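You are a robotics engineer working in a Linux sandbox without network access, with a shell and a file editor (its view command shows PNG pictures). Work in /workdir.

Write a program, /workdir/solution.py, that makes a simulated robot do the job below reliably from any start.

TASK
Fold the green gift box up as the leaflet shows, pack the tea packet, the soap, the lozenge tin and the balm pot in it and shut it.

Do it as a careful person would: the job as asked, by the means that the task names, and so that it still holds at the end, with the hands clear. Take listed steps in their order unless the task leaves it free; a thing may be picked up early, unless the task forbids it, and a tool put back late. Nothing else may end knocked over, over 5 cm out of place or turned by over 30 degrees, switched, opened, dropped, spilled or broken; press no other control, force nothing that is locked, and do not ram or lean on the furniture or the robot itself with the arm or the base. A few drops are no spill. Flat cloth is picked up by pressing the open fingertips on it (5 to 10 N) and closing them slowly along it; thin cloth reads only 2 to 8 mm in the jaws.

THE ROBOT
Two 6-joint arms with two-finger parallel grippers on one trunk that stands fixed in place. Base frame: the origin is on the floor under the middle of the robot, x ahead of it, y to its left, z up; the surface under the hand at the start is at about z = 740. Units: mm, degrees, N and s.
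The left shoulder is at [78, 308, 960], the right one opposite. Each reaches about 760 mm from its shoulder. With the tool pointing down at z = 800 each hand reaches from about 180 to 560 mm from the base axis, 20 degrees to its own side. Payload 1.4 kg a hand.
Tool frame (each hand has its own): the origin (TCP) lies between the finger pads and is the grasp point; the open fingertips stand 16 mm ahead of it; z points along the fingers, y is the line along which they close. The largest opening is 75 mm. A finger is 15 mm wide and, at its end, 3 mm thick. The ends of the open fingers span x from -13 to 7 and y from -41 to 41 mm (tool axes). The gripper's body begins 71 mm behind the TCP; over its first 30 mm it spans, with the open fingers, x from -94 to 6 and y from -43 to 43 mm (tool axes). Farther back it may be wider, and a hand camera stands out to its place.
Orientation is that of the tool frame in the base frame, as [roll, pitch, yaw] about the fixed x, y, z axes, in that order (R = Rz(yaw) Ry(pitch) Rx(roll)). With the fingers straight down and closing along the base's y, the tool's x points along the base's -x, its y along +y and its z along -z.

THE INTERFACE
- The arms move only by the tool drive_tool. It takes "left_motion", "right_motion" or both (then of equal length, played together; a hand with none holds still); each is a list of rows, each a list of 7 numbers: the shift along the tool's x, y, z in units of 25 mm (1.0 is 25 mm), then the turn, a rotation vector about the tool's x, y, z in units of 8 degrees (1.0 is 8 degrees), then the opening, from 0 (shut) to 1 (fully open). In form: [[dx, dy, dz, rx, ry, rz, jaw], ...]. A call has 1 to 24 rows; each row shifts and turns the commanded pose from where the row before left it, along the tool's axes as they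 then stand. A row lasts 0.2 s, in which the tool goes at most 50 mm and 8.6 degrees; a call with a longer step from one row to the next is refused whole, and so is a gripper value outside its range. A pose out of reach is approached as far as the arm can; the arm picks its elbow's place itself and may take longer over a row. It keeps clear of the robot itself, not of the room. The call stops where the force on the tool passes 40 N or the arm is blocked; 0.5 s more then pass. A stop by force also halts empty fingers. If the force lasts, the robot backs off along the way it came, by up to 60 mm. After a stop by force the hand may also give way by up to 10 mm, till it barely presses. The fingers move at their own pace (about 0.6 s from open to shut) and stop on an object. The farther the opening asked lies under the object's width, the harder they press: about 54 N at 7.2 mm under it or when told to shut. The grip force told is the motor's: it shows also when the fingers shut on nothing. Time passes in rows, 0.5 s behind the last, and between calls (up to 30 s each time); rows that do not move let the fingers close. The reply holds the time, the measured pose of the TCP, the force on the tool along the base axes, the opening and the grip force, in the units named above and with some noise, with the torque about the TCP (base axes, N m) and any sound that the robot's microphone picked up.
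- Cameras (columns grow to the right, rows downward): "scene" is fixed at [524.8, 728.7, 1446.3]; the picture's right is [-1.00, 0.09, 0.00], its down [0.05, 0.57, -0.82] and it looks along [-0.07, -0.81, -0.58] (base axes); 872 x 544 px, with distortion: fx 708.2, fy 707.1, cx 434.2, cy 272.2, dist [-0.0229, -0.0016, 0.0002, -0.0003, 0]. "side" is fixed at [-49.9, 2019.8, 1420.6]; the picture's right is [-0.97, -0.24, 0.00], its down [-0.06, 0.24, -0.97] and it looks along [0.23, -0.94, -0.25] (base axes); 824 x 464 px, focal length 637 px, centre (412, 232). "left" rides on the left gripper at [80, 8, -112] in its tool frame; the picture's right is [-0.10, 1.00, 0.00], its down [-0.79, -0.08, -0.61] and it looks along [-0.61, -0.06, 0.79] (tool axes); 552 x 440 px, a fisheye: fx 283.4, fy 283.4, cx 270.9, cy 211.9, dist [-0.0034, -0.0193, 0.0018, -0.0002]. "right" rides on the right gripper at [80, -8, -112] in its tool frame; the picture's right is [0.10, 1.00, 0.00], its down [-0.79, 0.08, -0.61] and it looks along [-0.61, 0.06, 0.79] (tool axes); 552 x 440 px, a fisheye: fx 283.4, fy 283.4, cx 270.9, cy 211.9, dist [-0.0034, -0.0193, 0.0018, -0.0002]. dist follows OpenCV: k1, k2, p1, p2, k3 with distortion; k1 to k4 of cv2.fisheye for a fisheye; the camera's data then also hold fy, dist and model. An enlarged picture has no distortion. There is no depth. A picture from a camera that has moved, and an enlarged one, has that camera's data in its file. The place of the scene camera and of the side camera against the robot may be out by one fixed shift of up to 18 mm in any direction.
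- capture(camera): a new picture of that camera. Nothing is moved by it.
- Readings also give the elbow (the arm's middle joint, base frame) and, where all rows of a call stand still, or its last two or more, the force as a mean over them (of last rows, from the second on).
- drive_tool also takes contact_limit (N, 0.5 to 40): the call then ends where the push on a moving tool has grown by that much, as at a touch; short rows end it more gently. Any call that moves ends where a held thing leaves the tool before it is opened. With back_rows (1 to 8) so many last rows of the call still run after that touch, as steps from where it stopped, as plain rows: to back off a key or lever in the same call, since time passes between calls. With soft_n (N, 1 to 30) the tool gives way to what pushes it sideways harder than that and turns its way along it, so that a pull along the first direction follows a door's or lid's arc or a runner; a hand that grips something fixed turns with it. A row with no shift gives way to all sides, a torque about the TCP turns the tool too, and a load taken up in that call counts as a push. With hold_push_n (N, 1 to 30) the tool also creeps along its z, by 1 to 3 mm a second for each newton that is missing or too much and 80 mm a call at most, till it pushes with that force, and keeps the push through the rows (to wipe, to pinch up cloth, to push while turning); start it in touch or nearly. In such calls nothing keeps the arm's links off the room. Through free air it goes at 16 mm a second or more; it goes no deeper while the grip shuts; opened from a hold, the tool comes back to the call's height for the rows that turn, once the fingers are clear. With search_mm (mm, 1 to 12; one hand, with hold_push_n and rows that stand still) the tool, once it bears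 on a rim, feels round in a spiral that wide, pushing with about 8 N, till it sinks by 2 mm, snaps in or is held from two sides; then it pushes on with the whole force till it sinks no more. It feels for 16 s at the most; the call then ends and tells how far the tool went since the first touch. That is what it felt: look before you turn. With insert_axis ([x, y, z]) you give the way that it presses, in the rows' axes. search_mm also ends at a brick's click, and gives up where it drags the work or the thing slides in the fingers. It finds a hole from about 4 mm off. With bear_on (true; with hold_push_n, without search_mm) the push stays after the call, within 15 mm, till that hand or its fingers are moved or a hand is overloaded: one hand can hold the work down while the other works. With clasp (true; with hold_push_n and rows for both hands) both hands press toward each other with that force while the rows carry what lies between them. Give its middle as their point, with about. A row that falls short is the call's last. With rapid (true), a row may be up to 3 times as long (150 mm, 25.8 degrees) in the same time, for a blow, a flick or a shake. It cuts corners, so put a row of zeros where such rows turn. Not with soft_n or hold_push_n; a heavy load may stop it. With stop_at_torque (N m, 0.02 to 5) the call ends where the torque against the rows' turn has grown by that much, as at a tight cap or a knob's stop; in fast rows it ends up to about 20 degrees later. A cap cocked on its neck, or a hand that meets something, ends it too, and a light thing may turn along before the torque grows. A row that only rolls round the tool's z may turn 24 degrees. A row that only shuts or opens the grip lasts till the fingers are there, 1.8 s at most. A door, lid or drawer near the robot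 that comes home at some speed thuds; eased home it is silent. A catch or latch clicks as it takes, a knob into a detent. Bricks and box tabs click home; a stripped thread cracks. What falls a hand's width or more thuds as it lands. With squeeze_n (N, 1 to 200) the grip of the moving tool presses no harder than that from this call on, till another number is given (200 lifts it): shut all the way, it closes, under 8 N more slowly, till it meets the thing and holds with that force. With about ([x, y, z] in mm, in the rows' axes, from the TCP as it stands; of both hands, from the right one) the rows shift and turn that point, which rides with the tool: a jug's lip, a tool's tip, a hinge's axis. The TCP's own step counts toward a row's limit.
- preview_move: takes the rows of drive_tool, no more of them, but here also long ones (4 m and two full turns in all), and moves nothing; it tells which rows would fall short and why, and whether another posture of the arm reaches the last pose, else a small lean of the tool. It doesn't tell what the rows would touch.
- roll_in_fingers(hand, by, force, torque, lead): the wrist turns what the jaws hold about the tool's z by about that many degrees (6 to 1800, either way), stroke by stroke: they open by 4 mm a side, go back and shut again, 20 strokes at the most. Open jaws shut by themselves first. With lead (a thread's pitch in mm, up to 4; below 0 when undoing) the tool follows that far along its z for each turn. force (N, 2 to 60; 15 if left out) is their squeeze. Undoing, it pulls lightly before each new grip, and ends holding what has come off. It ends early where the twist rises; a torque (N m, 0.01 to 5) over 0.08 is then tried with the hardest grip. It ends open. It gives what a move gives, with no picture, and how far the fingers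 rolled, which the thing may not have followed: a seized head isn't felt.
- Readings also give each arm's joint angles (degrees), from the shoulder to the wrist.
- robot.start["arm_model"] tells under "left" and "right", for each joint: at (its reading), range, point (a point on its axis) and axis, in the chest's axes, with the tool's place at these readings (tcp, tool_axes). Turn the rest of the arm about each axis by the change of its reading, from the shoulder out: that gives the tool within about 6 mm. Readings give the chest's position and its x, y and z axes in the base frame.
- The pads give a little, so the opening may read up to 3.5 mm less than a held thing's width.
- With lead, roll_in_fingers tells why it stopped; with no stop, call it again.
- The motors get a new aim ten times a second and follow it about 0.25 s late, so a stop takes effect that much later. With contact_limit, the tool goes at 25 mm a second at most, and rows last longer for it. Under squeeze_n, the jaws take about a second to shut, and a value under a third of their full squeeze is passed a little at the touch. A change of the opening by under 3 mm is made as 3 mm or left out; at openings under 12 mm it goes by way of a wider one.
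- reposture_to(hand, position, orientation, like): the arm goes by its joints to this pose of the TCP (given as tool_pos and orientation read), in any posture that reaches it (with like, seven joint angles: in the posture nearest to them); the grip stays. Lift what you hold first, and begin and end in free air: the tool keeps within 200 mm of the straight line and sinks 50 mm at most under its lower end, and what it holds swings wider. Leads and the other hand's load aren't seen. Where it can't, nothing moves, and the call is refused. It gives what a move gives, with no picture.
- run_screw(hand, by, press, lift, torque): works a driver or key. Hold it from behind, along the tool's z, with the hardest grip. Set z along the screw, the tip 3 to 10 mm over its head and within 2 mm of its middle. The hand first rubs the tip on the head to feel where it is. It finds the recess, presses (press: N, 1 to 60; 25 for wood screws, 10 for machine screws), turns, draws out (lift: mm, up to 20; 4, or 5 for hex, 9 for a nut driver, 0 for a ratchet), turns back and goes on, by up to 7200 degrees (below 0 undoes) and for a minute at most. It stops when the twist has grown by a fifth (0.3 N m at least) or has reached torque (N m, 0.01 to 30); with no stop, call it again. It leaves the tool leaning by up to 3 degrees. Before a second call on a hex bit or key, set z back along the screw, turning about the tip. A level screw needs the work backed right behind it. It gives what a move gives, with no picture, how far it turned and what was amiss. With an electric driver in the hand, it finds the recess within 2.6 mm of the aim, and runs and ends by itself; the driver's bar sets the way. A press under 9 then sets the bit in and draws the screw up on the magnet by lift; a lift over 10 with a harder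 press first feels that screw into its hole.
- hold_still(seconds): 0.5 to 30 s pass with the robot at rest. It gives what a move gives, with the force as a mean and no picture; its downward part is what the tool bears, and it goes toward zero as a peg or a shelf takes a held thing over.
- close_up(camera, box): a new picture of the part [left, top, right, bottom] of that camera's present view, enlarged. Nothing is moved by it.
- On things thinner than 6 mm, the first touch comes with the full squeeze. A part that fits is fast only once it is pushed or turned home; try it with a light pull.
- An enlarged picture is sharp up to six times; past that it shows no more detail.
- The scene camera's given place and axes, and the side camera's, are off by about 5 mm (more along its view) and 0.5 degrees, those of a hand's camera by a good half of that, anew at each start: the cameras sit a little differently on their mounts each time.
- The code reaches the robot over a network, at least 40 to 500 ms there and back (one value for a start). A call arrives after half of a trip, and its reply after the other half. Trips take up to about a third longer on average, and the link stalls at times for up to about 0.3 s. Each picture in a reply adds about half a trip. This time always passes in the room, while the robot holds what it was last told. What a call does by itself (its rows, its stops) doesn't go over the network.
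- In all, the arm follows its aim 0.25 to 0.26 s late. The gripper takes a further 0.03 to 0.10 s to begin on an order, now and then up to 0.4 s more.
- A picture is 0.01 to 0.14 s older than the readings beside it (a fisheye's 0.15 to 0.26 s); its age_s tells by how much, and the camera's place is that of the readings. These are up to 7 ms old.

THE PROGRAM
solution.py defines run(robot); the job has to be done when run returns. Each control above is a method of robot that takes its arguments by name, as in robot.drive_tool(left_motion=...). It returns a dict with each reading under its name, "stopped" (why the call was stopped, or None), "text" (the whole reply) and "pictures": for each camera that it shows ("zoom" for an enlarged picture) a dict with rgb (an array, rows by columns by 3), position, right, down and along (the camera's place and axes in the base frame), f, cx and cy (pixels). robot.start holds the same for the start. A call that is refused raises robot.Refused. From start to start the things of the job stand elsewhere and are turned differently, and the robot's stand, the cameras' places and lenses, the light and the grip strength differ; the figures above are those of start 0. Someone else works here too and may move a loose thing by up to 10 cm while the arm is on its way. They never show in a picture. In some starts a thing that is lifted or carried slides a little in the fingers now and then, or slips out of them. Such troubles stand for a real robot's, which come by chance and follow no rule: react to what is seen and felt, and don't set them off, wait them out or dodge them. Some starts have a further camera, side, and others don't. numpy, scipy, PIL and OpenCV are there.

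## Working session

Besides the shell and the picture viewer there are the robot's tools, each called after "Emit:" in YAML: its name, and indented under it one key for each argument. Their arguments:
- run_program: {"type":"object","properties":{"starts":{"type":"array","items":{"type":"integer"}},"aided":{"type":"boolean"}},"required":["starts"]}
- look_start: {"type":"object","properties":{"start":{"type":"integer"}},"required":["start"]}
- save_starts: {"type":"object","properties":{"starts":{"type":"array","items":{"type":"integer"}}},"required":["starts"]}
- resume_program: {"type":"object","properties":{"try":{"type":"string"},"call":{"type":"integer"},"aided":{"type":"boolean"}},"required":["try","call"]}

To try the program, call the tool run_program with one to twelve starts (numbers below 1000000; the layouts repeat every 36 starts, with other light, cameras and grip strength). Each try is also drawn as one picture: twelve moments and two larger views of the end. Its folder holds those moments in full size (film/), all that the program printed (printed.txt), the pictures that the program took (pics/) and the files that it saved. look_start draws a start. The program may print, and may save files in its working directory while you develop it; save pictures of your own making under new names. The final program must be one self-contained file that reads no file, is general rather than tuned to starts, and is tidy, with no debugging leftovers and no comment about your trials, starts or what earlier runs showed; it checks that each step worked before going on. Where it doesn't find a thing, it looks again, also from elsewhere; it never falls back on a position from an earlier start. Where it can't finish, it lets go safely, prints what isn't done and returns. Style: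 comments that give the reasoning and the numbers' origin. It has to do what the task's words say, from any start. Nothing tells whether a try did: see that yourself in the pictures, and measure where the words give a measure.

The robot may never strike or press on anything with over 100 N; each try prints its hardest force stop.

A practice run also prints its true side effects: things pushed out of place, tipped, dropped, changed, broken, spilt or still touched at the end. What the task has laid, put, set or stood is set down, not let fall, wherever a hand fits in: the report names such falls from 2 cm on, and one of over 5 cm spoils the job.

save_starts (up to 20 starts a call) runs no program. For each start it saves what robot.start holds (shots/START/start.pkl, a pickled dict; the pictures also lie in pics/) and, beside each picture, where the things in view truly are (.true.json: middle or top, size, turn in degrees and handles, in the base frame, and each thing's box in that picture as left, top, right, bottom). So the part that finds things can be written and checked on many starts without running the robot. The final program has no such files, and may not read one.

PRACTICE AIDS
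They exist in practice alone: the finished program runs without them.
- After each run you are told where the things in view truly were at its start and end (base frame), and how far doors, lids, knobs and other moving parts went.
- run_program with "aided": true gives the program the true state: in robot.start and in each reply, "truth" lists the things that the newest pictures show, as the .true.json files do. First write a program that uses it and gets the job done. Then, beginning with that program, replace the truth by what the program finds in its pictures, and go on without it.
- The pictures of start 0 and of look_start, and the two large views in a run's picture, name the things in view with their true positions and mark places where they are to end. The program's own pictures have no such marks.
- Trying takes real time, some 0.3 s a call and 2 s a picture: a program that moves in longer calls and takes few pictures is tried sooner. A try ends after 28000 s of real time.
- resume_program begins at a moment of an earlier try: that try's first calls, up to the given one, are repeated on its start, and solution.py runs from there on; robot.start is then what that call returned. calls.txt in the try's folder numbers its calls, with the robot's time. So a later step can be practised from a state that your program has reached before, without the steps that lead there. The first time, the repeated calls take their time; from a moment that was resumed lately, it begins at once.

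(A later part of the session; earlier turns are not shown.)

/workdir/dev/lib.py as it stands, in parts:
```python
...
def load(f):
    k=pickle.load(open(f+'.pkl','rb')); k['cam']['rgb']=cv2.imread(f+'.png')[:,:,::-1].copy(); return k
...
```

```bash
cd /workdir; ls; ls dev; cat dev/base.py
```

```text
__pycache__
dev
pics
runs
shots
solution.py
start0
a2.py
a3.py
a4.py
base.py
cam.py
e1.py
e2.py
e3.py
e4.py
e5.py
geo.py
lg
lib.py
mk
model.py
mos.py
r1.py
x.py
import numpy as np, cv2, json, pickle
from scipy.spatial.transform import Rotation as Rot
LOG=open('log.txt','w')
np.set_printoptions(precision=1,suppress=True,linewidth=200)
def log(*a):
    print(*a,file=LOG); LOG.flush()
def unit(v):
    v=np.asarray(v,float); return v/np.linalg.norm(v)
def rv(v): return Rot.from_rotvec(np.radians(np.asarray(v,float))).as_matrix()
def vr(R): return np.degrees(Rot.from_matrix(R).as_rotvec())
def pose(p,R=np.eye(3)):
    T=np.eye(4); T[:3,:3]=R; T[:3,3]=p; return T
def axes(z,y=None,x=None):
    z=unit(z)
    if y is not None:
        x=unit(np.cross(y,z)); y=np.cross(z,x)
    else:
        y=unit(np.cross(z,x)); x=np.cross(y,z)
    return np.stack([x,y,z],1)
def project(cam, P):
    P=np.asarray(P,float)-np.asarray(cam['position'],float)
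    x=P@np.asarray(cam['right']); y=P@np.asarray(cam['down']); z=P@np.asarray(cam['along'])
    f=cam['f']; fy=cam.get('fy',f); m=cam.get('model')
    if m=='fisheye':
        r=np.hypot(x,y)+1e-9; t=np.arctan2(r,z); k=cam['dist']
        td=t*(1+k[0]*t**2+k[1]*t**4+k[2]*t**6+k[3]*t**8)
        a=x/r*td; b=y/r*td
    else:
        z=np.maximum(z,1e-3)
        a=x/z; b=y/z
        if m=='radial':
            k1,k2,p1,p2,k3=cam['dist']; r2=a*a+b*b; s=1+k1*r2+k2*r2**2+k3*r2**3
            a,b=a*s+2*p1*a*b+p2*(r2+2*a*a), b*s+p1*(r2+2*b*b)+2*p2*a*b
    return np.stack([f*a+cam['cx'],fy*b+cam['cy']],-1)
class Rig:
    def __init__(s,robot):
        s.robot=robot; s.r=robot.start; s.truth=robot.start.get('truth'); s.n=0; s.rec=[]
        s.cmd={h:s.read(h) for h in('left','right')}
        s.jaw={h:min(1,s.r[h+'_gripper_width']/75) for h in('left','right')}
        s.scene=robot.start['pictures'].get('scene')
    def read(s,h):
        return pose(s.r[h+'_tool_pos'],Rot.from_euler('xyz',s.r[h+'_orientation'],degrees=True).as_matrix())
    def take(s,r):
        if 't' in r: s.r=r
        if 'truth' in r: s.truth=r['truth']
        return r
    def rows(s,h,way,step,turn):
        T=s.cmd[h]; jaw=s.jaw[h]; out=[]
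        for w in way:
            T1,j1=w if isinstance(w,tuple) else (w,jaw)
            if T1 is None: T1=T
            d=T1[:3,3]-T[:3,3]; a=vr(T[:3,:3].T@T1[:3,:3])
            n=max(1,int(np.ceil(max(np.linalg.norm(d)/step,np.linalg.norm(a)/turn)-1e-6)))
            for i in range(n):
                out.append((pose(T[:3,3]+d*(i+1)/n,T[:3,:3]@rv(a*(i+1)/n)),j1))
            T,jaw=T1,j1
        return out
    def go(s,left=None,right=None,step=40,turn=8,**kw):
        P={h:s.rows(h,w if isinstance(w,list) else [w],step,turn) for h,w in(('left',left),('right',right)) if w is not None}
        n=max(map(len,P.values()))
        for h in P: P[h]+=[P[h][-1]]*(n-len(P[h]))
        for i in range(0,n,24):
            arg={}
            for h in P:
                rows=[]
                for T,j in P[h][i:i+24]:
                    D=np.linalg.inv(s.cmd[h])@T
                    rows.append([*map(float,D[:3,3]/25),*map(float,vr(D[:3,:3])/8),float(j)])
                    s.cmd[h]=T; s.jaw[h]=j
                arg[h+'_motion']=rows
            r=s.take(s.robot.drive_tool(**arg,**kw))
            s.rec.append(({h:s.cmd[h].copy() for h in s.cmd},{k:v for k,v in r.items() if k not in('pictures','text')}))
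            pickle.dump((s.robot.start.get('arm_model'),s.rec),open('rec.pk','wb'))
            odd=[l for l in r['text'].split('\n') if not l.startswith(('t:','left_','right_','chest','left joints','right joints'))]
            if odd and not r['stopped']: log('  NOTE',odd)
            if r['stopped']:
                log('  STOP',r['stopped'])
                for h in P: s.cmd[h]=s.read(h)
                break
        return r
    def thing(s,n):
        for t in s.truth:
            if t['name']==n or t['name']=='green gift box '+n: return t
    def angles(s):
        return ' '.join(''.join(w[0] for w in t['name'].split()[3:])+f":{t['now']:.0f}" for t in sorted(s.truth,key=lambda t:t['name']) if abs(t.get('now',0))>.5)
    def show(s,tag,h='right'):
        b=s.thing('green gift box') if s.truth else None
        log(tag,s.r['t'],np.array(s.r[h+'_tool_pos']),'cmd-rd',s.cmd[h][:3,3]-s.r[h+'_tool_pos'],'F',np.array(s.r[h+'_wrist_force']),'w',s.r[h+'_gripper_width'],s.r[h+'_finger_force'],*(('|',*map(int,[*b['centre'],b['yaw'],b['tilt']]),s.angles()) if b else ()))
    def snap(s,name,cam='scene',at=None,rad=150):
        if at is None: r=s.robot.capture(camera=cam); p=r['pictures'][cam]
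        else:
            c=s.scene; uv=project(c,at); k=c['f']*rad/np.linalg.norm(at-c['position'])
            b=[max(0,uv[0]-k),max(0,uv[1]-k*.625),min(871,uv[0]+k),min(543,uv[1]+k*.625)]
            r=s.robot.close_up(camera=cam,box=[int(v) for v in b]); p=r['pictures']['zoom']
        s.take(r)
        cv2.imwrite(f'{name}.png',p['rgb'][:,:,::-1])
        pickle.dump(dict(cam={k:v for k,v in p.items() if k!='rgb'},r={k:v for k,v in s.r.items() if k not in('pictures',)},truth=s.truth),open(f'{name}.pkl','wb'))
        return p
```

```bash
cd /workdir/dev; cat model.py; cat x.py; cat e5.py; cat mk lg mos.py
```

```text
from scipy.optimize import least_squares
from scipy import ndimage
TABLE=740.0; HALF=0.8
def _sym(pts): return pts+[(-x,y) for x,y in pts[::-1]]
PANELS={ # name: parent, hinge point, hinge axis, outline
 'base':(None,None,None,_sym([(86.3,-75.6),(86.3,75.6)])),
 'front':('base',(0,-75.6),(-1,0),_sym([(87.2,-124),(87.2,-75.6)])),
 'top':('front',(0,-124),(-1,0),_sym([(84.3,-130),(84.3,-124)])),
 'inner':('top',(0,-130),(-1,0),_sym([(28.7,-176.7),(31,-179.4),(63,-179.4),(65.3,-176.7),(80.5,-176.7),(84.3,-130)])),
 'back':('base',(0,75.6),(1,0),_sym([(87.2,75.6),(87.2,124.3)])),
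 'lid':('back',(0,124.3),(1,0),_sym([(82.4,124.3),(82.4,267.3)])),
 'tuck':('lid',(0,267.3),(1,0),_sym([(77.4,267.3),(66.5,308.6)])),
}
for _n,_s in(('R',1),('L',-1)):
    _m=lambda pts:[(_s*x,y) for x,y in pts][::_s]
    PANELS['side'+_n]=('base',(_s*86.3,0),(0,-_s),_m([(86.3,-72.7),(134.6,-72.7),(134.6,72.7),(86.3,72.7)]))
    PANELS['fear'+_n]=('side'+_n,(0,-72.7),(-1,0),_m([(88.4,-132.8),(123,-132.8),(132.5,-113.7),(132.5,-72.7),(88.4,-72.7)]))
    PANELS['bear'+_n]=('side'+_n,(0,72.7),(1,0),_m([(88.4,72.7),(132.5,72.7),(132.5,108.5),(123,127.8),(88.4,127.8)]))
    PANELS['wing'+_n]=('lid',(_s*82.4,0),(0,-_s),_m([(82.4,130),(88,132),(95,137),(104,146),(115,160),(124.4,175),(124.4,245.3),(82.4,260.6)]))
def panel_poses(ang):
    out={}
    for n,(par,p,ax,_) in PANELS.items():
        if par is None: out[n]=np.eye(4); continue
        R=rv(np.array([*ax,0.])*ang.get(n,0.)); p=np.array([*p,0.])
        out[n]=out[par]@pose(p-R@p,R)
    return out
def app(T,P): return np.asarray(P,float)@T[:3,:3].T+T[:3,3]
def inv(T): return pose(-T[:3,:3].T@T[:3,3],T[:3,:3].T)
def inside(poly,P):
    poly=np.asarray(poly,float); a=poly; b=np.roll(poly,-1,0); x=P[:,0,None]; y=P[:,1,None]
    c=((a[:,1]>y)!=(b[:,1]>y))&(x<(b[:,0]-a[:,0])*(y-a[:,1])/(b[:,1]-a[:,1]+1e-12)+a[:,0])
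    return c.sum(1)%2==1
def flat_outline(gap=4.0):
    P=[];N=[]
    for n,(_,_,_,poly) in PANELS.items():
        poly=np.array(poly,float)
        for a,b in zip(poly,np.roll(poly,-1,0)):
            L=np.linalg.norm(b-a)
            if L<6: continue
            t=(b-a)/L; k=max(1,int((L-4)/gap))
            for s in (np.arange(k)+.5)/k*(L-4)+2: P.append(a+t*s); N.append([t[1],-t[0]])
    P=np.array(P);N=np.array(N); ok=np.ones(len(P),bool)
    for _,_,_,poly in PANELS.values():
        for d in(1,3,6): ok&=~inside(poly,P+N*d)
    return np.c_[P[ok],np.full(ok.sum(),HALF)],np.c_[N[ok],np.zeros(ok.sum())]
OUT_P,OUT_N=flat_outline()
def cam_pose(c):
    U,_,V=np.linalg.svd(np.stack([c['right'],c['down'],c['along']],1)); return pose(c['position'],U@V)
def proj(c,P):
    "camera-frame points to pixels"
    x,y,z=np.moveaxis(P,-1,0); m=c.get('model')
    if m=='fisheye':
        r=np.hypot(x,y)+1e-9; t=np.arctan2(r,z); k=c['dist']; t2=t*t
        td=t*(1+t2*(k[0]+t2*(k[1]+t2*(k[2]+t2*k[3])))); a=x/r*td; b=y/r*td
    else:
        z=np.maximum(z,1e-3); a=x/z; b=y/z
        if m=='radial':
            k1,k2,p1,p2,k3=c['dist']; r2=np.minimum(a*a+b*b,2); s=1+k1*r2+k2*r2**2+k3*r2**3
            a,b=a*s+2*p1*a*b+p2*(r2+2*a*a), b*s+p1*(r2+2*b*b)+2*p2*a*b
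    return np.stack([c['f']*a+c['cx']-.5,c.get('fy',c['f'])*b+c['cy']-.5],-1)
def sample(img,uv):
    sh=uv.shape[:-1]; u=uv.reshape(-1,2).astype('f4'); n=len(u); w=1000; pad=(-n)%w
    u=np.r_[u,np.zeros((pad,2),'f4')].reshape(-1,w,2)
    o=cv2.remap(img,u[...,0],u[...,1],cv2.INTER_LINEAR,borderMode=cv2.BORDER_CONSTANT,borderValue=(np.nan,)*4)
    return o.reshape(-1,*img.shape[2:])[:n].reshape(*sh,*img.shape[2:])
def greenness(rgb):
    f=rgb.astype('f4'); return (f[...,1]-f[...,0])/(f[...,1]+f[...,0]+12)
def small(x): return pose(x[:3],rv(x[3:6]))
def find_edges(c,T,P,N,reach):
    "T: box->camera. returns measured pixel, pixel normal, ok"
    img=c['rgb'].astype('f4')
    uv=proj(c,app(T,P)); tan=np.cross(N,[0,0,1.]); d=proj(c,app(T,P+tan))-uv; o=proj(c,app(T,P+N))-uv
    d/=np.linalg.norm(d,axis=1)[:,None]+1e-9; n=np.c_[d[:,1],-d[:,0]]; n*=np.sign((n*o).sum(1))[:,None]
    s=np.arange(-reach-3,reach+3.01,.5)
    prof=sum(sample(img,uv[:,None]+n[:,None]*s[:,None]+d[:,None]*k) for k in(-1,0,1))/3
    g=greenness(prof); lin=prof[...,1]-prof[...,0]
    gi=g[:,:-12]; go=g[:,12:]
    grad=(lin[:,4:-8]-lin[:,8:-4])/(np.abs(lin[:,:-12]-lin[:,12:])+6)
    sc=np.nan_to_num(np.where((gi>.07)&(go<-.015),grad*(1-.3*np.abs(s[6:-6])/reach),0))
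    k=sc.argmax(1); i=np.arange(len(P)); ok=(sc[i,k]>.25)&(app(T,P)[:,2]>10)
    win=np.clip(k[:,None]+np.arange(-3,4),0,sc.shape[1]-1); w=np.maximum(np.nan_to_num(grad[i[:,None],win])-.5*np.nan_to_num(grad[i,k])[:,None],0)+1e-9
    e=(w*s[6:-6][win]).sum(1)/w.sum(1)
    return uv+n*e[:,None],n,ok
def fit_flat(c,T,reaches=(30,20,10,5,3,3),sig=(30,5)):
    T0=T.copy(); x=np.zeros(6)
    for reach in reaches:
        m,n,ok=find_edges(c,small(x)@T0,OUT_P,OUT_N,reach)
        if ok.sum()<20: return T0,0,99,None
        Q=app(T0,OUT_P[ok]); m=m[ok]; n=n[ok]
        def res(x): return np.r_[((proj(c,app(small(x),Q))-m)*n).sum(1),x[:3]/sig[0],x[3:]/sig[1]]
        r=least_squares(res,x,loss='cauchy',f_scale=max(.4,reach/6),max_nfev=15); x=r.x
    e=np.zeros(len(OUT_P))*np.nan; e[ok]=r.fun[:-6]
    return small(x)@T0,int((np.abs(r.fun[:-6])<1).sum()),float(np.median(np.abs(r.fun[:-6]))),e
def draw(c,T,ang={},scale=2):
    im=cv2.resize(c['rgb'][:,:,::-1],None,fx=scale,fy=scale,interpolation=cv2.INTER_CUBIC).copy()
    for n,M in panel_poses(ang).items():
        poly=np.array(PANELS[n][3],float); pts=np.vstack([np.linspace(a,b,int(np.linalg.norm(b-a)/3)+2) for a,b in zip(poly,np.roll(poly,-1,0))])
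        for u in proj(c,app(T@M,np.c_[pts,np.full(len(pts),HALF)])):
            if np.abs(u).max()<5000: cv2.circle(im,tuple(int(v) for v in (u+.5)*scale),1,(0,0,255),-1)
    return im
def true_box(truth):
    th={t['name']:t for t in truth}; b=th['green gift box']; A=[(0,0)];B=[b['centre'][:2]]
    for n,p in [('front wall',(0,-75.6)),('right side',(86.3,0)),('left side',(-86.3,0)),('back wall',(0,75.6))]:
        if 'green gift box '+n in th: A.append(p); B.append(th['green gift box '+n]['pivot'][:2])
    A=np.array(A,float);B=np.array(B,float); a=A-A.mean(0); bb=B-B.mean(0)
    y0=np.radians(b['yaw']); w=15000
    yaw=np.arctan2((a[:,0]*bb[:,1]-a[:,1]*bb[:,0]).sum()+w*np.sin(y0),(a*bb).sum()+w*np.cos(y0))
    R=rv([0,0,np.degrees(yaw)]); return pose([*(B.mean(0)-R[:2,:2]@A.mean(0)),TABLE+HALF],R)
class Kin:
    USE=[0,1,3,4,5,6]
    def __init__(s,m,chest=(0,0,960.)):
        s.at=np.array(m['at'])[s.USE]; s.range=np.array(m['range'])[s.USE]
        s.pt=np.array(m['point'])[s.USE]+chest; s.ax=np.array([unit(m['axis'][i]) for i in s.USE])
        U,_,V=np.linalg.svd(np.array(m['tool_axes']).T); s.T0=pose(np.array(m['tcp'])+chest,U@V)
        s.K=[np.cross(np.eye(3),a) for a in s.ax]; s.K2=[k@k for k in s.K]
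    def fk(s,q,full=False):
        R=np.eye(3); p=np.zeros(3); P=np.empty((6,3));A=np.empty((6,3))
        for i,a in enumerate(np.radians(q-s.at)):
            P[i]=R@s.pt[i]+p; A[i]=R@s.ax[i]
            R=R@(np.eye(3)+np.sin(a)*s.K[i]+(1-np.cos(a))*s.K2[i]); p=P[i]-R@s.pt[i]
        T=pose(p,R)@s.T0
        return (T,P,A) if full else T
    def ik(s,T,q,margin=2):
        q=np.array(q,float)
        for _ in range(40):
            C,P,A=s.fk(q,True); e=np.r_[T[:3,3]-C[:3,3],np.radians(vr(T[:3,:3]@C[:3,:3].T))*200]
            if np.linalg.norm(e)<.2: break
            J=np.r_[np.cross(A,C[:3,3]-P).T,A.T*200]
            dq=np.degrees(J.T@np.linalg.solve(J@J.T+100*np.eye(6),e)); dq*=min(1,20/np.abs(dq).max())
            q=np.clip(q+dq,s.range[:,0]+margin,s.range[:,1]-margin)
        return q,np.linalg.norm(e)
def locate(g,h,B,name):
    c=g.snap(name,cam=h); C=cam_pose(c); T,n,e,_=fit_flat(c,inv(C)@B)
    E=B@inv(T)@inv(C); Tr=g.read(h)
    log('locate',n,round(e,2),(E@Tr)[:3,3]-Tr[:3,3],vr(E[:3,:3]))
    return E
def tipT(p,R,w=0,side=0):
    "tool pose with the pad's tip point of one finger at p"
    return pose(np.asarray(p,float)-R@[0,side*w/2,16],R)
def press(g,h,T,depth,**kw):
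    "go down from T until the command lies depth below the reading"
    g.go(**{h:T})
    for i in range(8):
        lag=(g.read(h)-g.cmd[h])[2,3]
        if lag>depth-1.5: break
        g.go(**{h:pose([0,0,-min(12,depth-lag+(2 if lag<4 else 0))])@g.cmd[h]},step=6)
    return g.cmd[h][2,3]-T[2,3]
def hold_left(g,B,at,tilt=42,roll=80,depth=25):
    p=app(B,at); out=unit((p-[60,300,0])*[1,1,0]); lat=np.cross([0,0,1],out)
    R=axes(rv(-lat*tilt)@[0,0,-1.],x=-out)@rv([0,0,roll])
    g.go(left=[(tipT(p+[0,0,160],R),0),tipT(p+[0,0,50],R)])
    press(g,'left',tipT(p+[0,0,10],R),depth); g.show('held','left')
KP=np.array([80,80,80,10,10,10.])
def lean(g,h,T,F,at=(0,0,16)):
    K=g.K[h]; q,_=K.ik(T,np.array(g.r[h+'_joint angles'])[K.USE],0); C,P,A=K.fk(q,True)
    tau=np.cross(A,app(C,at)-P)@np.asarray(F,float)/1000
    return K.fk(q+np.degrees(tau/KP))@inv(C)@T
def setup(robot):
    g=Rig(robot); am=robot.start.get('arm_model'); g.K={h:Kin(am[h]) for h in am}; return g
def touch(g,h,T,F=3):
    "lower from T until blocked; gives the z offset of the contact"
    g.go(**{h:T})
    for i in range(1,10):
        g.go(**{h:lean(g,h,pose([0,0,-4*i])@T,[0,0,-F])},step=6)
        dz=g.read(h)[2,3]-T[2,3]
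        if dz>-4*i+2: return dz
def run(robot):
    g=setup(robot); B=true_box(g.truth); h='right'
    R0=axes([0,0,-1],y=[1,0,0])
    def tips(): 
        T=inv(M)@g.read(h); w=g.r['right_gripper_width']; return f'A{app(T,[0,-w/2,16])[::2]} B{app(T,[0,w/2,16])[::2]} el{np.degrees(np.arctan2(-T[2,2],-T[0,2])):.0f}'
    def P(phi,w,dz,y=0): return tipT([xa,y,HALF+dz],rv([0,-phi,0])@R0,w,-1)
    def L(phi,w,dz,F=16): return lean(g,h,M@P(phi,w,dz),[0,0,-F],[0,-w/2,16])
    xa=86.3-21
    g.go(right=B@P(0,75,30)); E=locate(g,h,B,'l0'); M=inv(E)@B
    g.go(right=M@P(-2,75,10)); E=locate(g,h,B,'l1'); M=inv(E)@B
    at=app(B,[80,0,25])
    g.snap('s0',at=at,rad=90)
    dz=5+touch(g,h,M@P(-2,75,5)); g.show('down '+tips())
    for k,phis in enumerate([(6,14),(6,14,22),(6,14,22)]):
        B=true_box(g.truth); M=inv(E)@B; xa=86.3-21
        g.go(right=[(M@P(-2,75,dz+10),1)]*2)
        g.go(right=[M@P(-2,75,dz-2),lean(g,h,M@P(-2,75,dz),[0,0,-20])],step=12)
        g.go(right=[(None,0)],squeeze_n=14); g.show('sq '+tips())
        w=g.r['right_gripper_width']; xa=app(inv(M)@g.read(h),[0,-w/2,16])[0]
        g.go(right=[(L(phi,w-2,dz,20),0) for phi in phis]); g.show(f'phi{phis[-1]} '+tips())
        w=g.r['right_gripper_width']
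        g.go(right=[M@P(phis[-1],w,dz),(M@P(phis[-1],w,dz+8),1),M@P(5,75,dz+32)]); g.show('rel')
    def G(th,r):
        d=np.array([np.cos(np.radians(th)),0,np.sin(np.radians(th))])
        return tipT(np.array([86.3,0,dz+2])+d*r,rv([0,90-th,0])@R0)
    for peak in(60,90,115,90):
        B=true_box(g.truth); M=inv(E)@B; th=g.thing('right side')['now']; el=max(th,45)
        edge=np.array([86.3+48.3*np.cos(np.radians(th)),0,dz+2+48.3*np.sin(np.radians(th))]); R=rv([0,90-el,0])@R0
        depth=14 if th<25 else 25
        g.go(right=[(M@tipT(edge-R[:,2]*20+[0,0,30],R),.3),M@tipT(edge-R[:,2]*20,R,12,1),M@tipT(edge+R[:,2]*depth,R,12,1)],step=15); g.show('in '+tips())
        g.go(right=[(None,0)],squeeze_n=200); g.show('grip '+tips())
        g.go(right=[M@G(t,48.3-depth-2) for t in np.linspace(el,peak,8)]); g.show(f'peak{peak} '+tips()); g.snap(f's{peak}',at=at,rad=130)
        g.go(right=[M@G(t,48.3-depth) for t in np.linspace(peak,max(45,peak*.6),4)]); g.show('back '+tips())
        g.go(right=[(None,.4),None,g.cmd[h]@pose([0,0,-50])]); g.show('rel')
    g.take(robot.hold_still(seconds=30)); g.show('wait')
    g.snap('s9',at=at,rad=130)
#!/bin/bash
cd /workdir/dev; cat "$@" > ../solution.py; python3 -m py_compile ../solution.py
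#!/bin/bash
cd /workdir; for d in $(ls -d runs/* | sort -V | tail -${1:-1}); do echo "== $d"; if [ -z "$FULL" ]; then sed -E 's/ [0-9.]+ \[[^]]*\] cmd-rd \[[^]]*\]//' $d/log.txt; else cat $d/log.txt; fi | cut -c1-${2:-260}; tail -5 $d/printed.txt; done
import sys,glob,cv2,numpy as np,os,re
# usage: mos.py [run] pattern... -> /tmp/a.png
a=sys.argv[1:]
runs=sorted(glob.glob('/workdir/runs/*'),key=lambda d:int(os.path.basename(d).split('_')[0]))
d=runs[-1]
if a and re.fullmatch(r'-?\d+',a[0]):
    k=int(a.pop(0)); d=runs[k] if k<0 else [r for r in runs if int(os.path.basename(r).split('_')[0])==k][0]
cols=int(os.environ.get('C',3)); W=int(os.environ.get('W',1740))//cols; G=float(os.environ.get('G',.75))
fs=[f for p in a for f in sorted(glob.glob(f'{d}/{p}.png'))]
ims=[]
for f in fs:
    im=cv2.imread(f); H=int(W*.625); s=min(W/im.shape[1],H/im.shape[0])
    im=cv2.resize(im,None,fx=s,fy=s,interpolation=cv2.INTER_AREA); o=np.zeros((H,W,3),'uint8'); o[:im.shape[0],:im.shape[1]]=(255*(im[:H,:W]/255.)**G)
    cv2.putText(o,os.path.basename(f)[:-4],(4,16),0,.55,(0,255,255),1); ims.append(o)
while len(ims)%cols: ims.append(np.zeros_like(ims[0]))
cv2.imwrite('/tmp/a.png',np.vstack([np.hstack(ims[i:i+cols]) for i in range(0,len(ims),cols)]))
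```

View /workdir/start0/pics/000_scene.png

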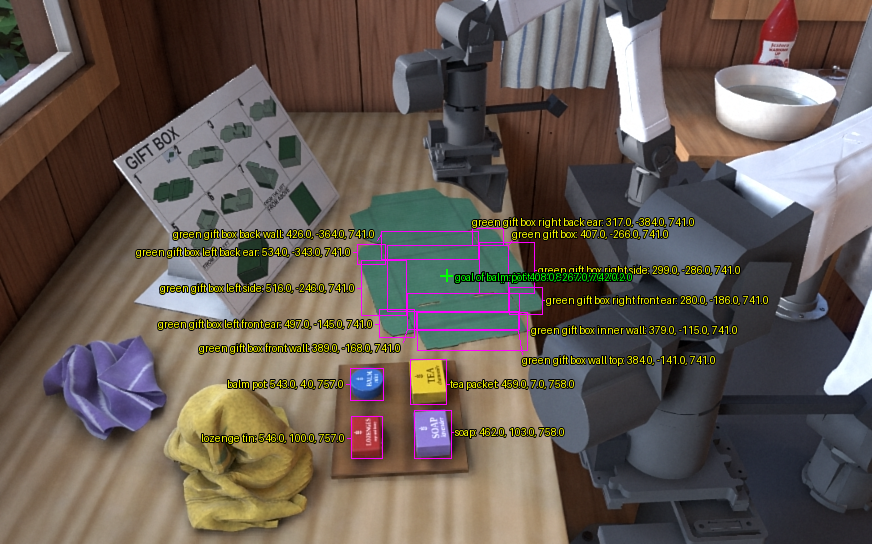

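```bash
cd /workdir; ls runs; ls runs/015_start6 pics; cd dev; W=1500 C=3 python3 mos.py 15 's*'; cat ../shots/0/pics/*scene.true.json | python3 -c "
import json,sys
for t in json.load(sys.stdin): print(t)
" | cut -c1-400
```

```text
003_start1
004_start4
005_start4
006_start0
007_start15
007_start25
008_start6
009_start13
010_start6
011_start6
012_start6
013_start6
014_start6
015_start6
pics:

runs/015_start6:
calls.txt
film
film.png
l0.pkl
l0.png
l1.pkl
l1.png
log.txt
pics
printed.txt
rec.pk
s0.pkl
s0.png
s115.pkl
s115.png
s60.pkl
s60.png
s9.pkl
s9.png
s90.pkl
s90.png
solution.py
time_s
things
```

View /tmp/a.png

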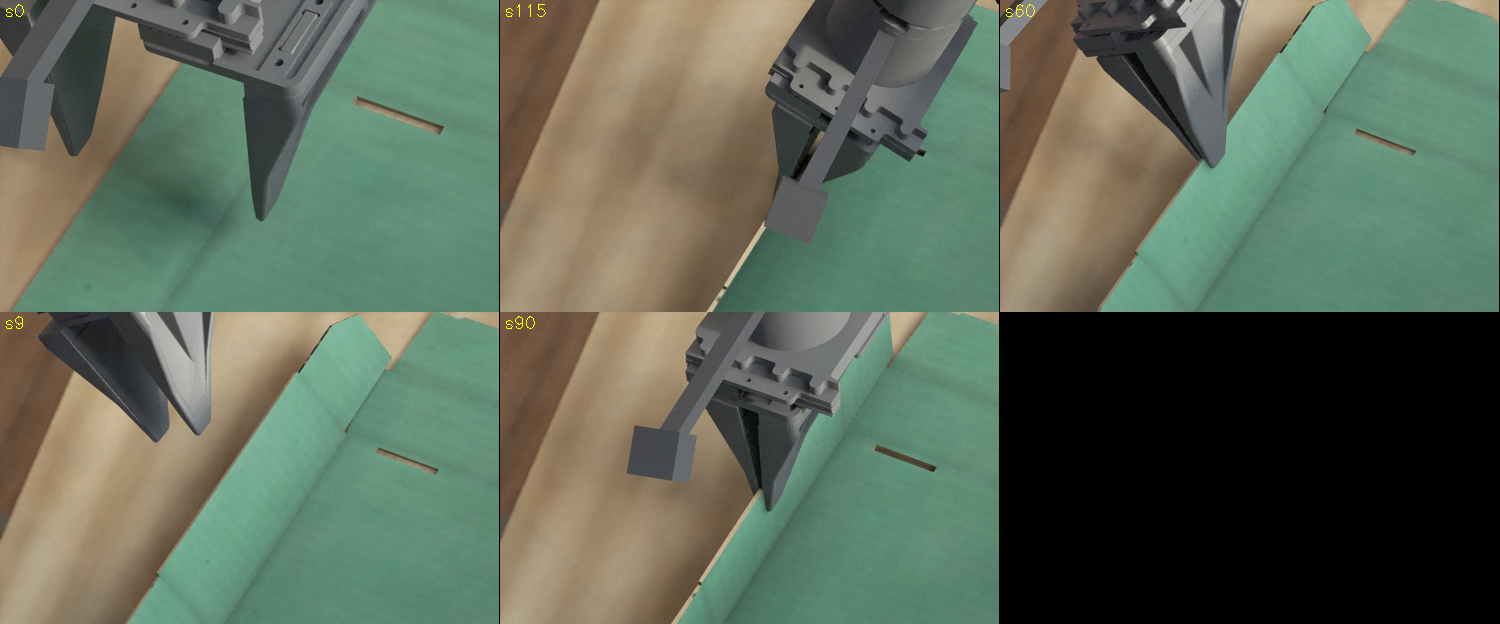

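```bash
cd /workdir; FULL=1 dev/lg; python3 -c "
import json
d=json.load(open('shots/0/pics/000_scene.true.json'))
for t in d['things']: print(t)
" | cut -c1-500; ls shots/0 shots/0/pics; ls runs/003_start1 runs/004_start4 runs/005_start4
```

```text
== runs/015_start6
locate 122 0.1 [ 4.   1.5 -5.7] [-0.5 -0.5  3.1]
locate 103 0.09 [ 3.9  1.5 -5.8] [-0.6 -0.5  3.2]
down A[68.7 -5.6] B[143.4  -7.4] el89 10.4 [ 387.8 -197.1  756.1] cmd-rd [ -1.   -0.3 -10.5] F [-1.8 -0.2  6.8] w 74.8 0.0 | 497 -212 741 171 0 
sq A[71.3 -7. ] B[137.1  -8.8] el88 19.1 [ 389.8 -196.1  754.7] cmd-rd [-28.   -0.3 -33.2] F [-2.9  0.6 19.4] w 65.8 14.3 | 494 -212 741 171 0 
phi14 A[71.7 -5.1] B[133.5   9.3] el103 20.6 [ 395.3 -198.   764.2] cmd-rd [-12.1   4.5 -41.9] F [ 1.9  3.3 18.2] w 63.5 10.0 | 494 -212 741 171 0 rs:20
rel 22.6 [ 387.1 -198.8  790.1] cmd-rd [0.2 1.8 2.6] F [-2.6 -2.2 -0.7] w 74.5 0.1 | 499 -214 741 170 0 rs:4
sq A[69.2 -7. ] B[136.3  -8.9] el88 31.3 [ 392.9 -198.5  754.6] cmd-rd [-29.    1.3 -33.4] F [-1.5 -0.3 19. ] w 67.2 12.1 | 496 -214 741 171 0 rs:4
phi22 A[75.8 -4.6] B[125.   15.3] el112 33.7 [ 401.7 -200.1  766.6] cmd-rd [  4.8   5.6 -49. ] F [-4.2 -0.6 19.7] w 53.1 0.0 | 500 -215 741 170 0 rs:12
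rel 35.7 [ 392.2 -198.4  791.4] cmd-rd [-0.8  0.1  1.2] F [ 4.5  1.4 -0.6] w 74.8 0.0 | 499 -214 741 170 0 rs:12
sq A[70.9 -7. ] B[137.1  -8.9] el88 44.4 [ 392.3 -196.4  754.6] cmd-rd [-28.1  -0.2 -33.5] F [-0.8 -0.1 18.9] w 66.2 10.7 | 495 -213 741 170 0 rs:12
phi22 A[78.8 -4.5] B[125.5  14.5] el112 47.0 [ 400.6 -197.8  766.3] cmd-rd [  5.3   4.  -48.8] F [-0.9  1.1 19. ] w 50.4 6.2 | 500 -214 741 170 0 rs:37
rel 48.9 [ 390.7 -198.3  790.8] cmd-rd [-0.7  1.   1.8] F [ 6.2  1.4 -1.2] w 75.0 0.1 | 509 -216 741 169 0 rs:18
in A[108.8  17. ] B[132.2  -6.4] el45 52.1 [ 376.2 -191.   763.4] cmd-rd [ 2.3 -1.2  0.1] F [-3.7 -4.9  4.3] w 33.1 0.1 | 509 -216 741 169 0 rs:18
grip A[111.   16.5] B[112.1  15.3] el42 53.3 [ 384.7 -192.   773.3] cmd-rd [-6.2 -0.2 -9.8] F [-1.  -0.4  3.2] w 1.6 54.1 | 513 -218 741 168 0 rs:39
peak60 A[99.3 27.3] B[100.7  26.4] el59 55.6 [ 398.8 -198.5  787. ] cmd-rd [-1.8  1.5 -2.6] F [-2.9 -1.5  1.3] w 1.6 54.2 | 515 -219 741 169 0 rs:57
back A[109.1  22.5] B[110.3  21.4] el45 57.6 [ 386.8 -194.   779.9] cmd-rd [-0.9 -0.2 -1.6] F [ 1.  -0.1  1.5] w 1.6 54.0 | 513 -218 742 169 1 rs:44
rel 59.4 [ 353.2 -184.7  814. ] cmd-rd [-1.3 -1.2  0. ] F [-0.5 -1.1 -0.5] w 30.6 0.1 | 515 -218 741 169 0 rs:27
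in A[100.5  12.6] B[116.4  -3.3] el45 61.4 [ 392.6 -199.   762.5] cmd-rd [1.7 1.7 0.2] F [-2.3 -0.5  2.6] w 22.5 0.1 | 515 -218 741 169 0 ls:1 rs:27
grip A[101.8  11.9] B[102.9  10.7] el43 62.5 [ 398.8 -198.1  768.7] cmd-rd [-4.5  0.8 -6. ] F [-0.8 -0.1  1.4] w 1.6 54.3 | 518 -217 742 169 0 ls:1 rs:43
peak90 A[79.8 26. ] B[81.4 26. ] el88 64.9 [ 430.4 -208.2  788.1] cmd-rd [-4.7  2.8 -8.6] F [-5.5 -0.9  1.5] w 1.6 54.4 | 520 -218 744 169 2 bw:2 ls:1 rs:88
back A[97.3 17.4] B[98.6 16.5] el54 67.5 [ 404.9 -201.5  776.3] cmd-rd [-1.7  1.8 -2. ] F [0.4 0.5 3.2] w 1.6 54.3 | 518 -218 742 170 1 bw:1 ls:1 rs:54
rel 69.3 [ 376.  -193.   814.4] cmd-rd [-0.9  0.1  0.7] F [ 2.5  1.3 -2.1] w 29.7 0.1 | 518 -218 741 170 0 rs:44
in A[93.4 26.1] B[109.3  10.2] el45 71.4 [ 402.6 -200.7  775.9] cmd-rd [ 2.4  0.3 -1.9] F [-4.8 -1.7  3. ] w 22.5 0.1 | 518 -218 741 170 0 ls:1 rs:44
grip A[101.1  18.6] B[102.3  17.5] el45 72.6 [ 402.3 -200.5  775.8] cmd-rd [ 2.7  0.1 -1.8] F [-2.   0.   1.3] w 1.6 53.8 | 522 -218 743 170 1 bw:-1 ls:1 rs:44
peak115 A[69.3 28.6] B[70.8 29.2] el112 76.4 [ 449.7 -213.6  789.6] cmd-rd [ -5.9   4.  -13.8] F [-7.4 -1.9  3.2] w 1.6 53.8 | 522 -219 743 170 1 bw:1 fw:1 lbe:1 ls:1 rbe:-1 rs:112
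back A[90.6 23.8] B[92.1 23.2] el68 79.0 [ 417.6 -204.6  784.6] cmd-rd [-2.8  1.9 -5.6] F [-0.4 -0.1  4.5] w 1.6 54.0 | 522 -220 741 170 0 fw:1 ls:1 rs:68
rel 80.8 [ 398.1 -200.1  827. ] cmd-rd [-0.3  1.  -1.1] F [ 2.8  0.6 -2.4] w 29.7 0.2 | 523 -221 741 170 0 fw:1 rs:57
in A[86.2 26.3] B[105.2  14.2] el57 82.9 [ 415.5 -206.3  780. ] cmd-rd [ 2.1  0.8 -1.4] F [-2.  -0.7  1.4] w 22.5 0.1 | 523 -221 741 170 0 fw:1 ls:1 rs:57
grip A[95.5 20.8] B[96.8 19.9] el57 84.1 [ 415.1 -206.1  780.1] cmd-rd [ 2.5  0.6 -1.5] F [-0.7  1.   0. ] w 1.6 54.7 | 526 -221 742 170 1 bw:-1 ls:1 rs:57
peak90 A[80.8 26. ] B[82.4 26. ] el88 86.5 [ 437.6 -210.1  788. ] cmd-rd [-4.3  0.8 -8.6] F [-6.8 -1.6  4. ] w 1.6 54.2 | 527 -219 742 170 1 bw:1 ls:1 rs:88
back A[96.8 18. ] B[98.1 17.1] el54 89.0 [ 413.7 -202.5  776.8] cmd-rd [-2.9 -1.4 -2.6] F [ 3.2  0.1 -0.7] w 1.6 53.5 | 528 -219 741 170 0 ls:1 rs:54
rel 90.8 [ 383.  -196.5  815.2] cmd-rd [-0.4 -1.  -0.3] F [ 3.6  2.7 -2.6] w 29.7 0.1 | 528 -219 741 170 0 rs:54
wait 121.6 [ 383.1 -196.6  815.1] cmd-rd [-0.5 -0.9 -0.2] F [0.5 1.2 0.4] w 29.7 0.0 | 528 -219 741 170 0 rs:54
{'name': 'green gift box', 'centre': [407.0, -266.0, 741.0], 'size': [172.0, 151.0, 2.0], 'yaw': -169.0, 'tilt': 0, 'foot_top_z': [740.0, 742.0], 'box': [387, 245, 508, 311]}
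{'name': 'tea packet', 'centre': [459.0, 7.0, 758.0], 'size': [66.0, 46.0, 20.0], 'yaw': -89.0, 'tilt': 0, 'foot_top_z': [748.0, 768.0], 'box': [410, 359, 446, 404]}
{'name': 'green gift box inside', 'top': [408.0, -267.0, 742.0], 'size': [146.0, 116.0], 'yaw': -169.0}
{'name': 'soap', 'centre': [462.0, 103.0, 758.0], 'size': [60.0, 42.0, 20.0], 'yaw': -89.0, 'tilt': 0, 'foot_top_z': [748.0, 768.0], 'box': [414, 410, 451, 458]}
{'name': 'lozenge tin', 'centre': [546.0, 100.0, 757.0], 'size': [58.0, 38.0, 18.0], 'yaw': -89.0, 'tilt': 0, 'foot_top_z': [748.0, 766.0], 'box': [351, 416, 382, 458]}
{'name': 'balm pot', 'centre': [543.0, 4.0, 757.0], 'size': [46.0, 46.0, 19.0], 'yaw': -91.0, 'tilt': 0, 'foot_top_z': [748.0, 767.0], 'box': [350, 368, 383, 400]}
{'name': 'green gift box front wall', 'centre': [389.0, -168.0, 741.0], 'moves': 'turns', 'axis': [0.98, 0.18, 0.0], 'pivot': [393.0, -192.0, 741.0], 'now': -0.0, 'shut_open': [90.0, 0.0], 'box': [407, 293, 519, 329]}
{'name': 'green gift box wall top', 'centre': [384.0, -141.0, 741.0], 'moves': 'turns', 'axis': [0.98, 0.18, 0.0], 'pivot': [385.0, -144.0, 741.0], 'now': -0.0, 'shut_open': [90.0, 0.0], 'box': [416, 311, 518, 330]}
{'name': 'green gift box right front ear', 'centre': [280.0, -186.0, 741.0], 'handles': [[280.0, -163.0, 741.0]], 'moves': 'turns', 'axis': [0.98, 0.18, 0.0], 'pivot': [285.0, -215.0, 741.0], 'now': -0.0, 'shut_open': [90.0, 0.0], 'box': [509, 287, 542, 314]}
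{'name': 'green gift box inner wall', 'centre': [379.0, -115.0, 741.0], 'handles': [[376.0, -99.0, 741.0]], 'moves': 'turns', 'axis': [0.98, 0.18, 0.0], 'pivot': [383.0, -138.0, 741.0], 'now': -0.0, 'shut_open': [90.0, 0.0], 'box': [417, 312, 527, 350]}
{'name': 'green gift box right side', 'centre': [299.0, -286.0, 741.0], 'moves': 'turns', 'axis': [-0.18, 0.98, 0.0], 'pivot': [322.0, -282.0, 741.0], 'now': -0.0, 'shut_open': [90.0, 0.0], 'box': [479, 242, 534, 293]}
{'name': 'green gift box left front ear', 'centre': [497.0, -145.0, 741.0], 'handles': [[483.0, -125.0, 741.0]], 'moves': 'turns', 'axis': [0.98, 0.18, 0.0], 'pivot': [503.0, -174.0, 741.0], 'now': -0.0, 'shut_open': [90.0, 0.0], 'box': [379, 309, 414, 337]}
{'name': 'green gift box left side', 'centre': [516.0, -246.0, 741.0], 'moves': 'turns', 'axis': [0.18, -0.98, 0.0], 'pivot': [492.0, -250.0, 741.0], 'now': 0.0, 'shut_open': [90.0, 0.0], 'box': [361, 260, 406, 315]}
{'name': 'green gift box back wall', 'centre': [426.0, -364.0, 741.0], 'moves': 'turns', 'axis': [-0.98, -0.18, 0.0], 'pivot': [421.0, -340.0, 741.0], 'now': -0.0, 'shut_open': [90.0, 0.0], 'box': [381, 231, 478, 259]}
{'name': 'green gift box right back ear', 'centre': [317.0, -384.0, 741.0], 'handles': [[325.0, -403.0, 741.0]], 'moves': 'turns', 'axis': [-0.98, -0.18, 0.0], 'pivot': [311.0, -358.0, 741.0], 'now': 0.0, 'shut_open': [90.0, 0.0], 'box': [472, 228, 503, 245]}
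{'name': 'green gift box left back ear', 'centre': [534.0, -343.0, 741.0], 'handles': [[528.0, -365.0, 741.0]], 'moves': 'turns', 'axis': [-0.98, -0.18, 0.0], 'pivot': [530.0, -317.0, 741.0], 'now': 0.0, 'shut_open': [90.0, 0.0], 'box': [357, 244, 385, 264]}
shots/0:
pics
start.pkl

shots/0/pics:
000_left.json
000_left.png
000_left.true.json
000_right.json
000_right.png
000_right.true.json
000_scene.json
000_scene.png
000_scene.true.json
000_side.json
000_side.png
000_side.true.json
runs/003_start1:
calls.txt
film.png
printed.txt
solution.py
z0_zoom.png
z1_zoom.png
z2_zoom.png
z3_zoom.png
z4_zoom.png
z5_zoom.png

runs/004_start4:
calls.txt
film.png
printed.txt
solution.py

runs/005_start4:
calls.txt
film.png
printed.txt
solution.py
```

```bash
cd /workdir; python3 -c "
import cv2,numpy as np
ims=[cv2.imread(f'runs/003_start1/z{i}_zoom.png') for i in range(6)]
print([i.shape for i in ims])
o=[cv2.resize(i,(600,int(600*i.shape[0]/i.shape[1]))) for i in ims]
H=max(i.shape[0] for i in o)
o=[np.pad(i,((0,H-i.shape[0]),(0,0),(0,0))) for i in o]
cv2.imwrite('/tmp/a.png',(255*(np.vstack([np.hstack(o[:3]),np.hstack(o[3:])])/255.)**.7).astype('u1'))
"
```

```text
[(545, 872, 3), (545, 872, 3), (545, 872, 3), (545, 872, 3), (545, 872, 3), (545, 872, 3)]
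```

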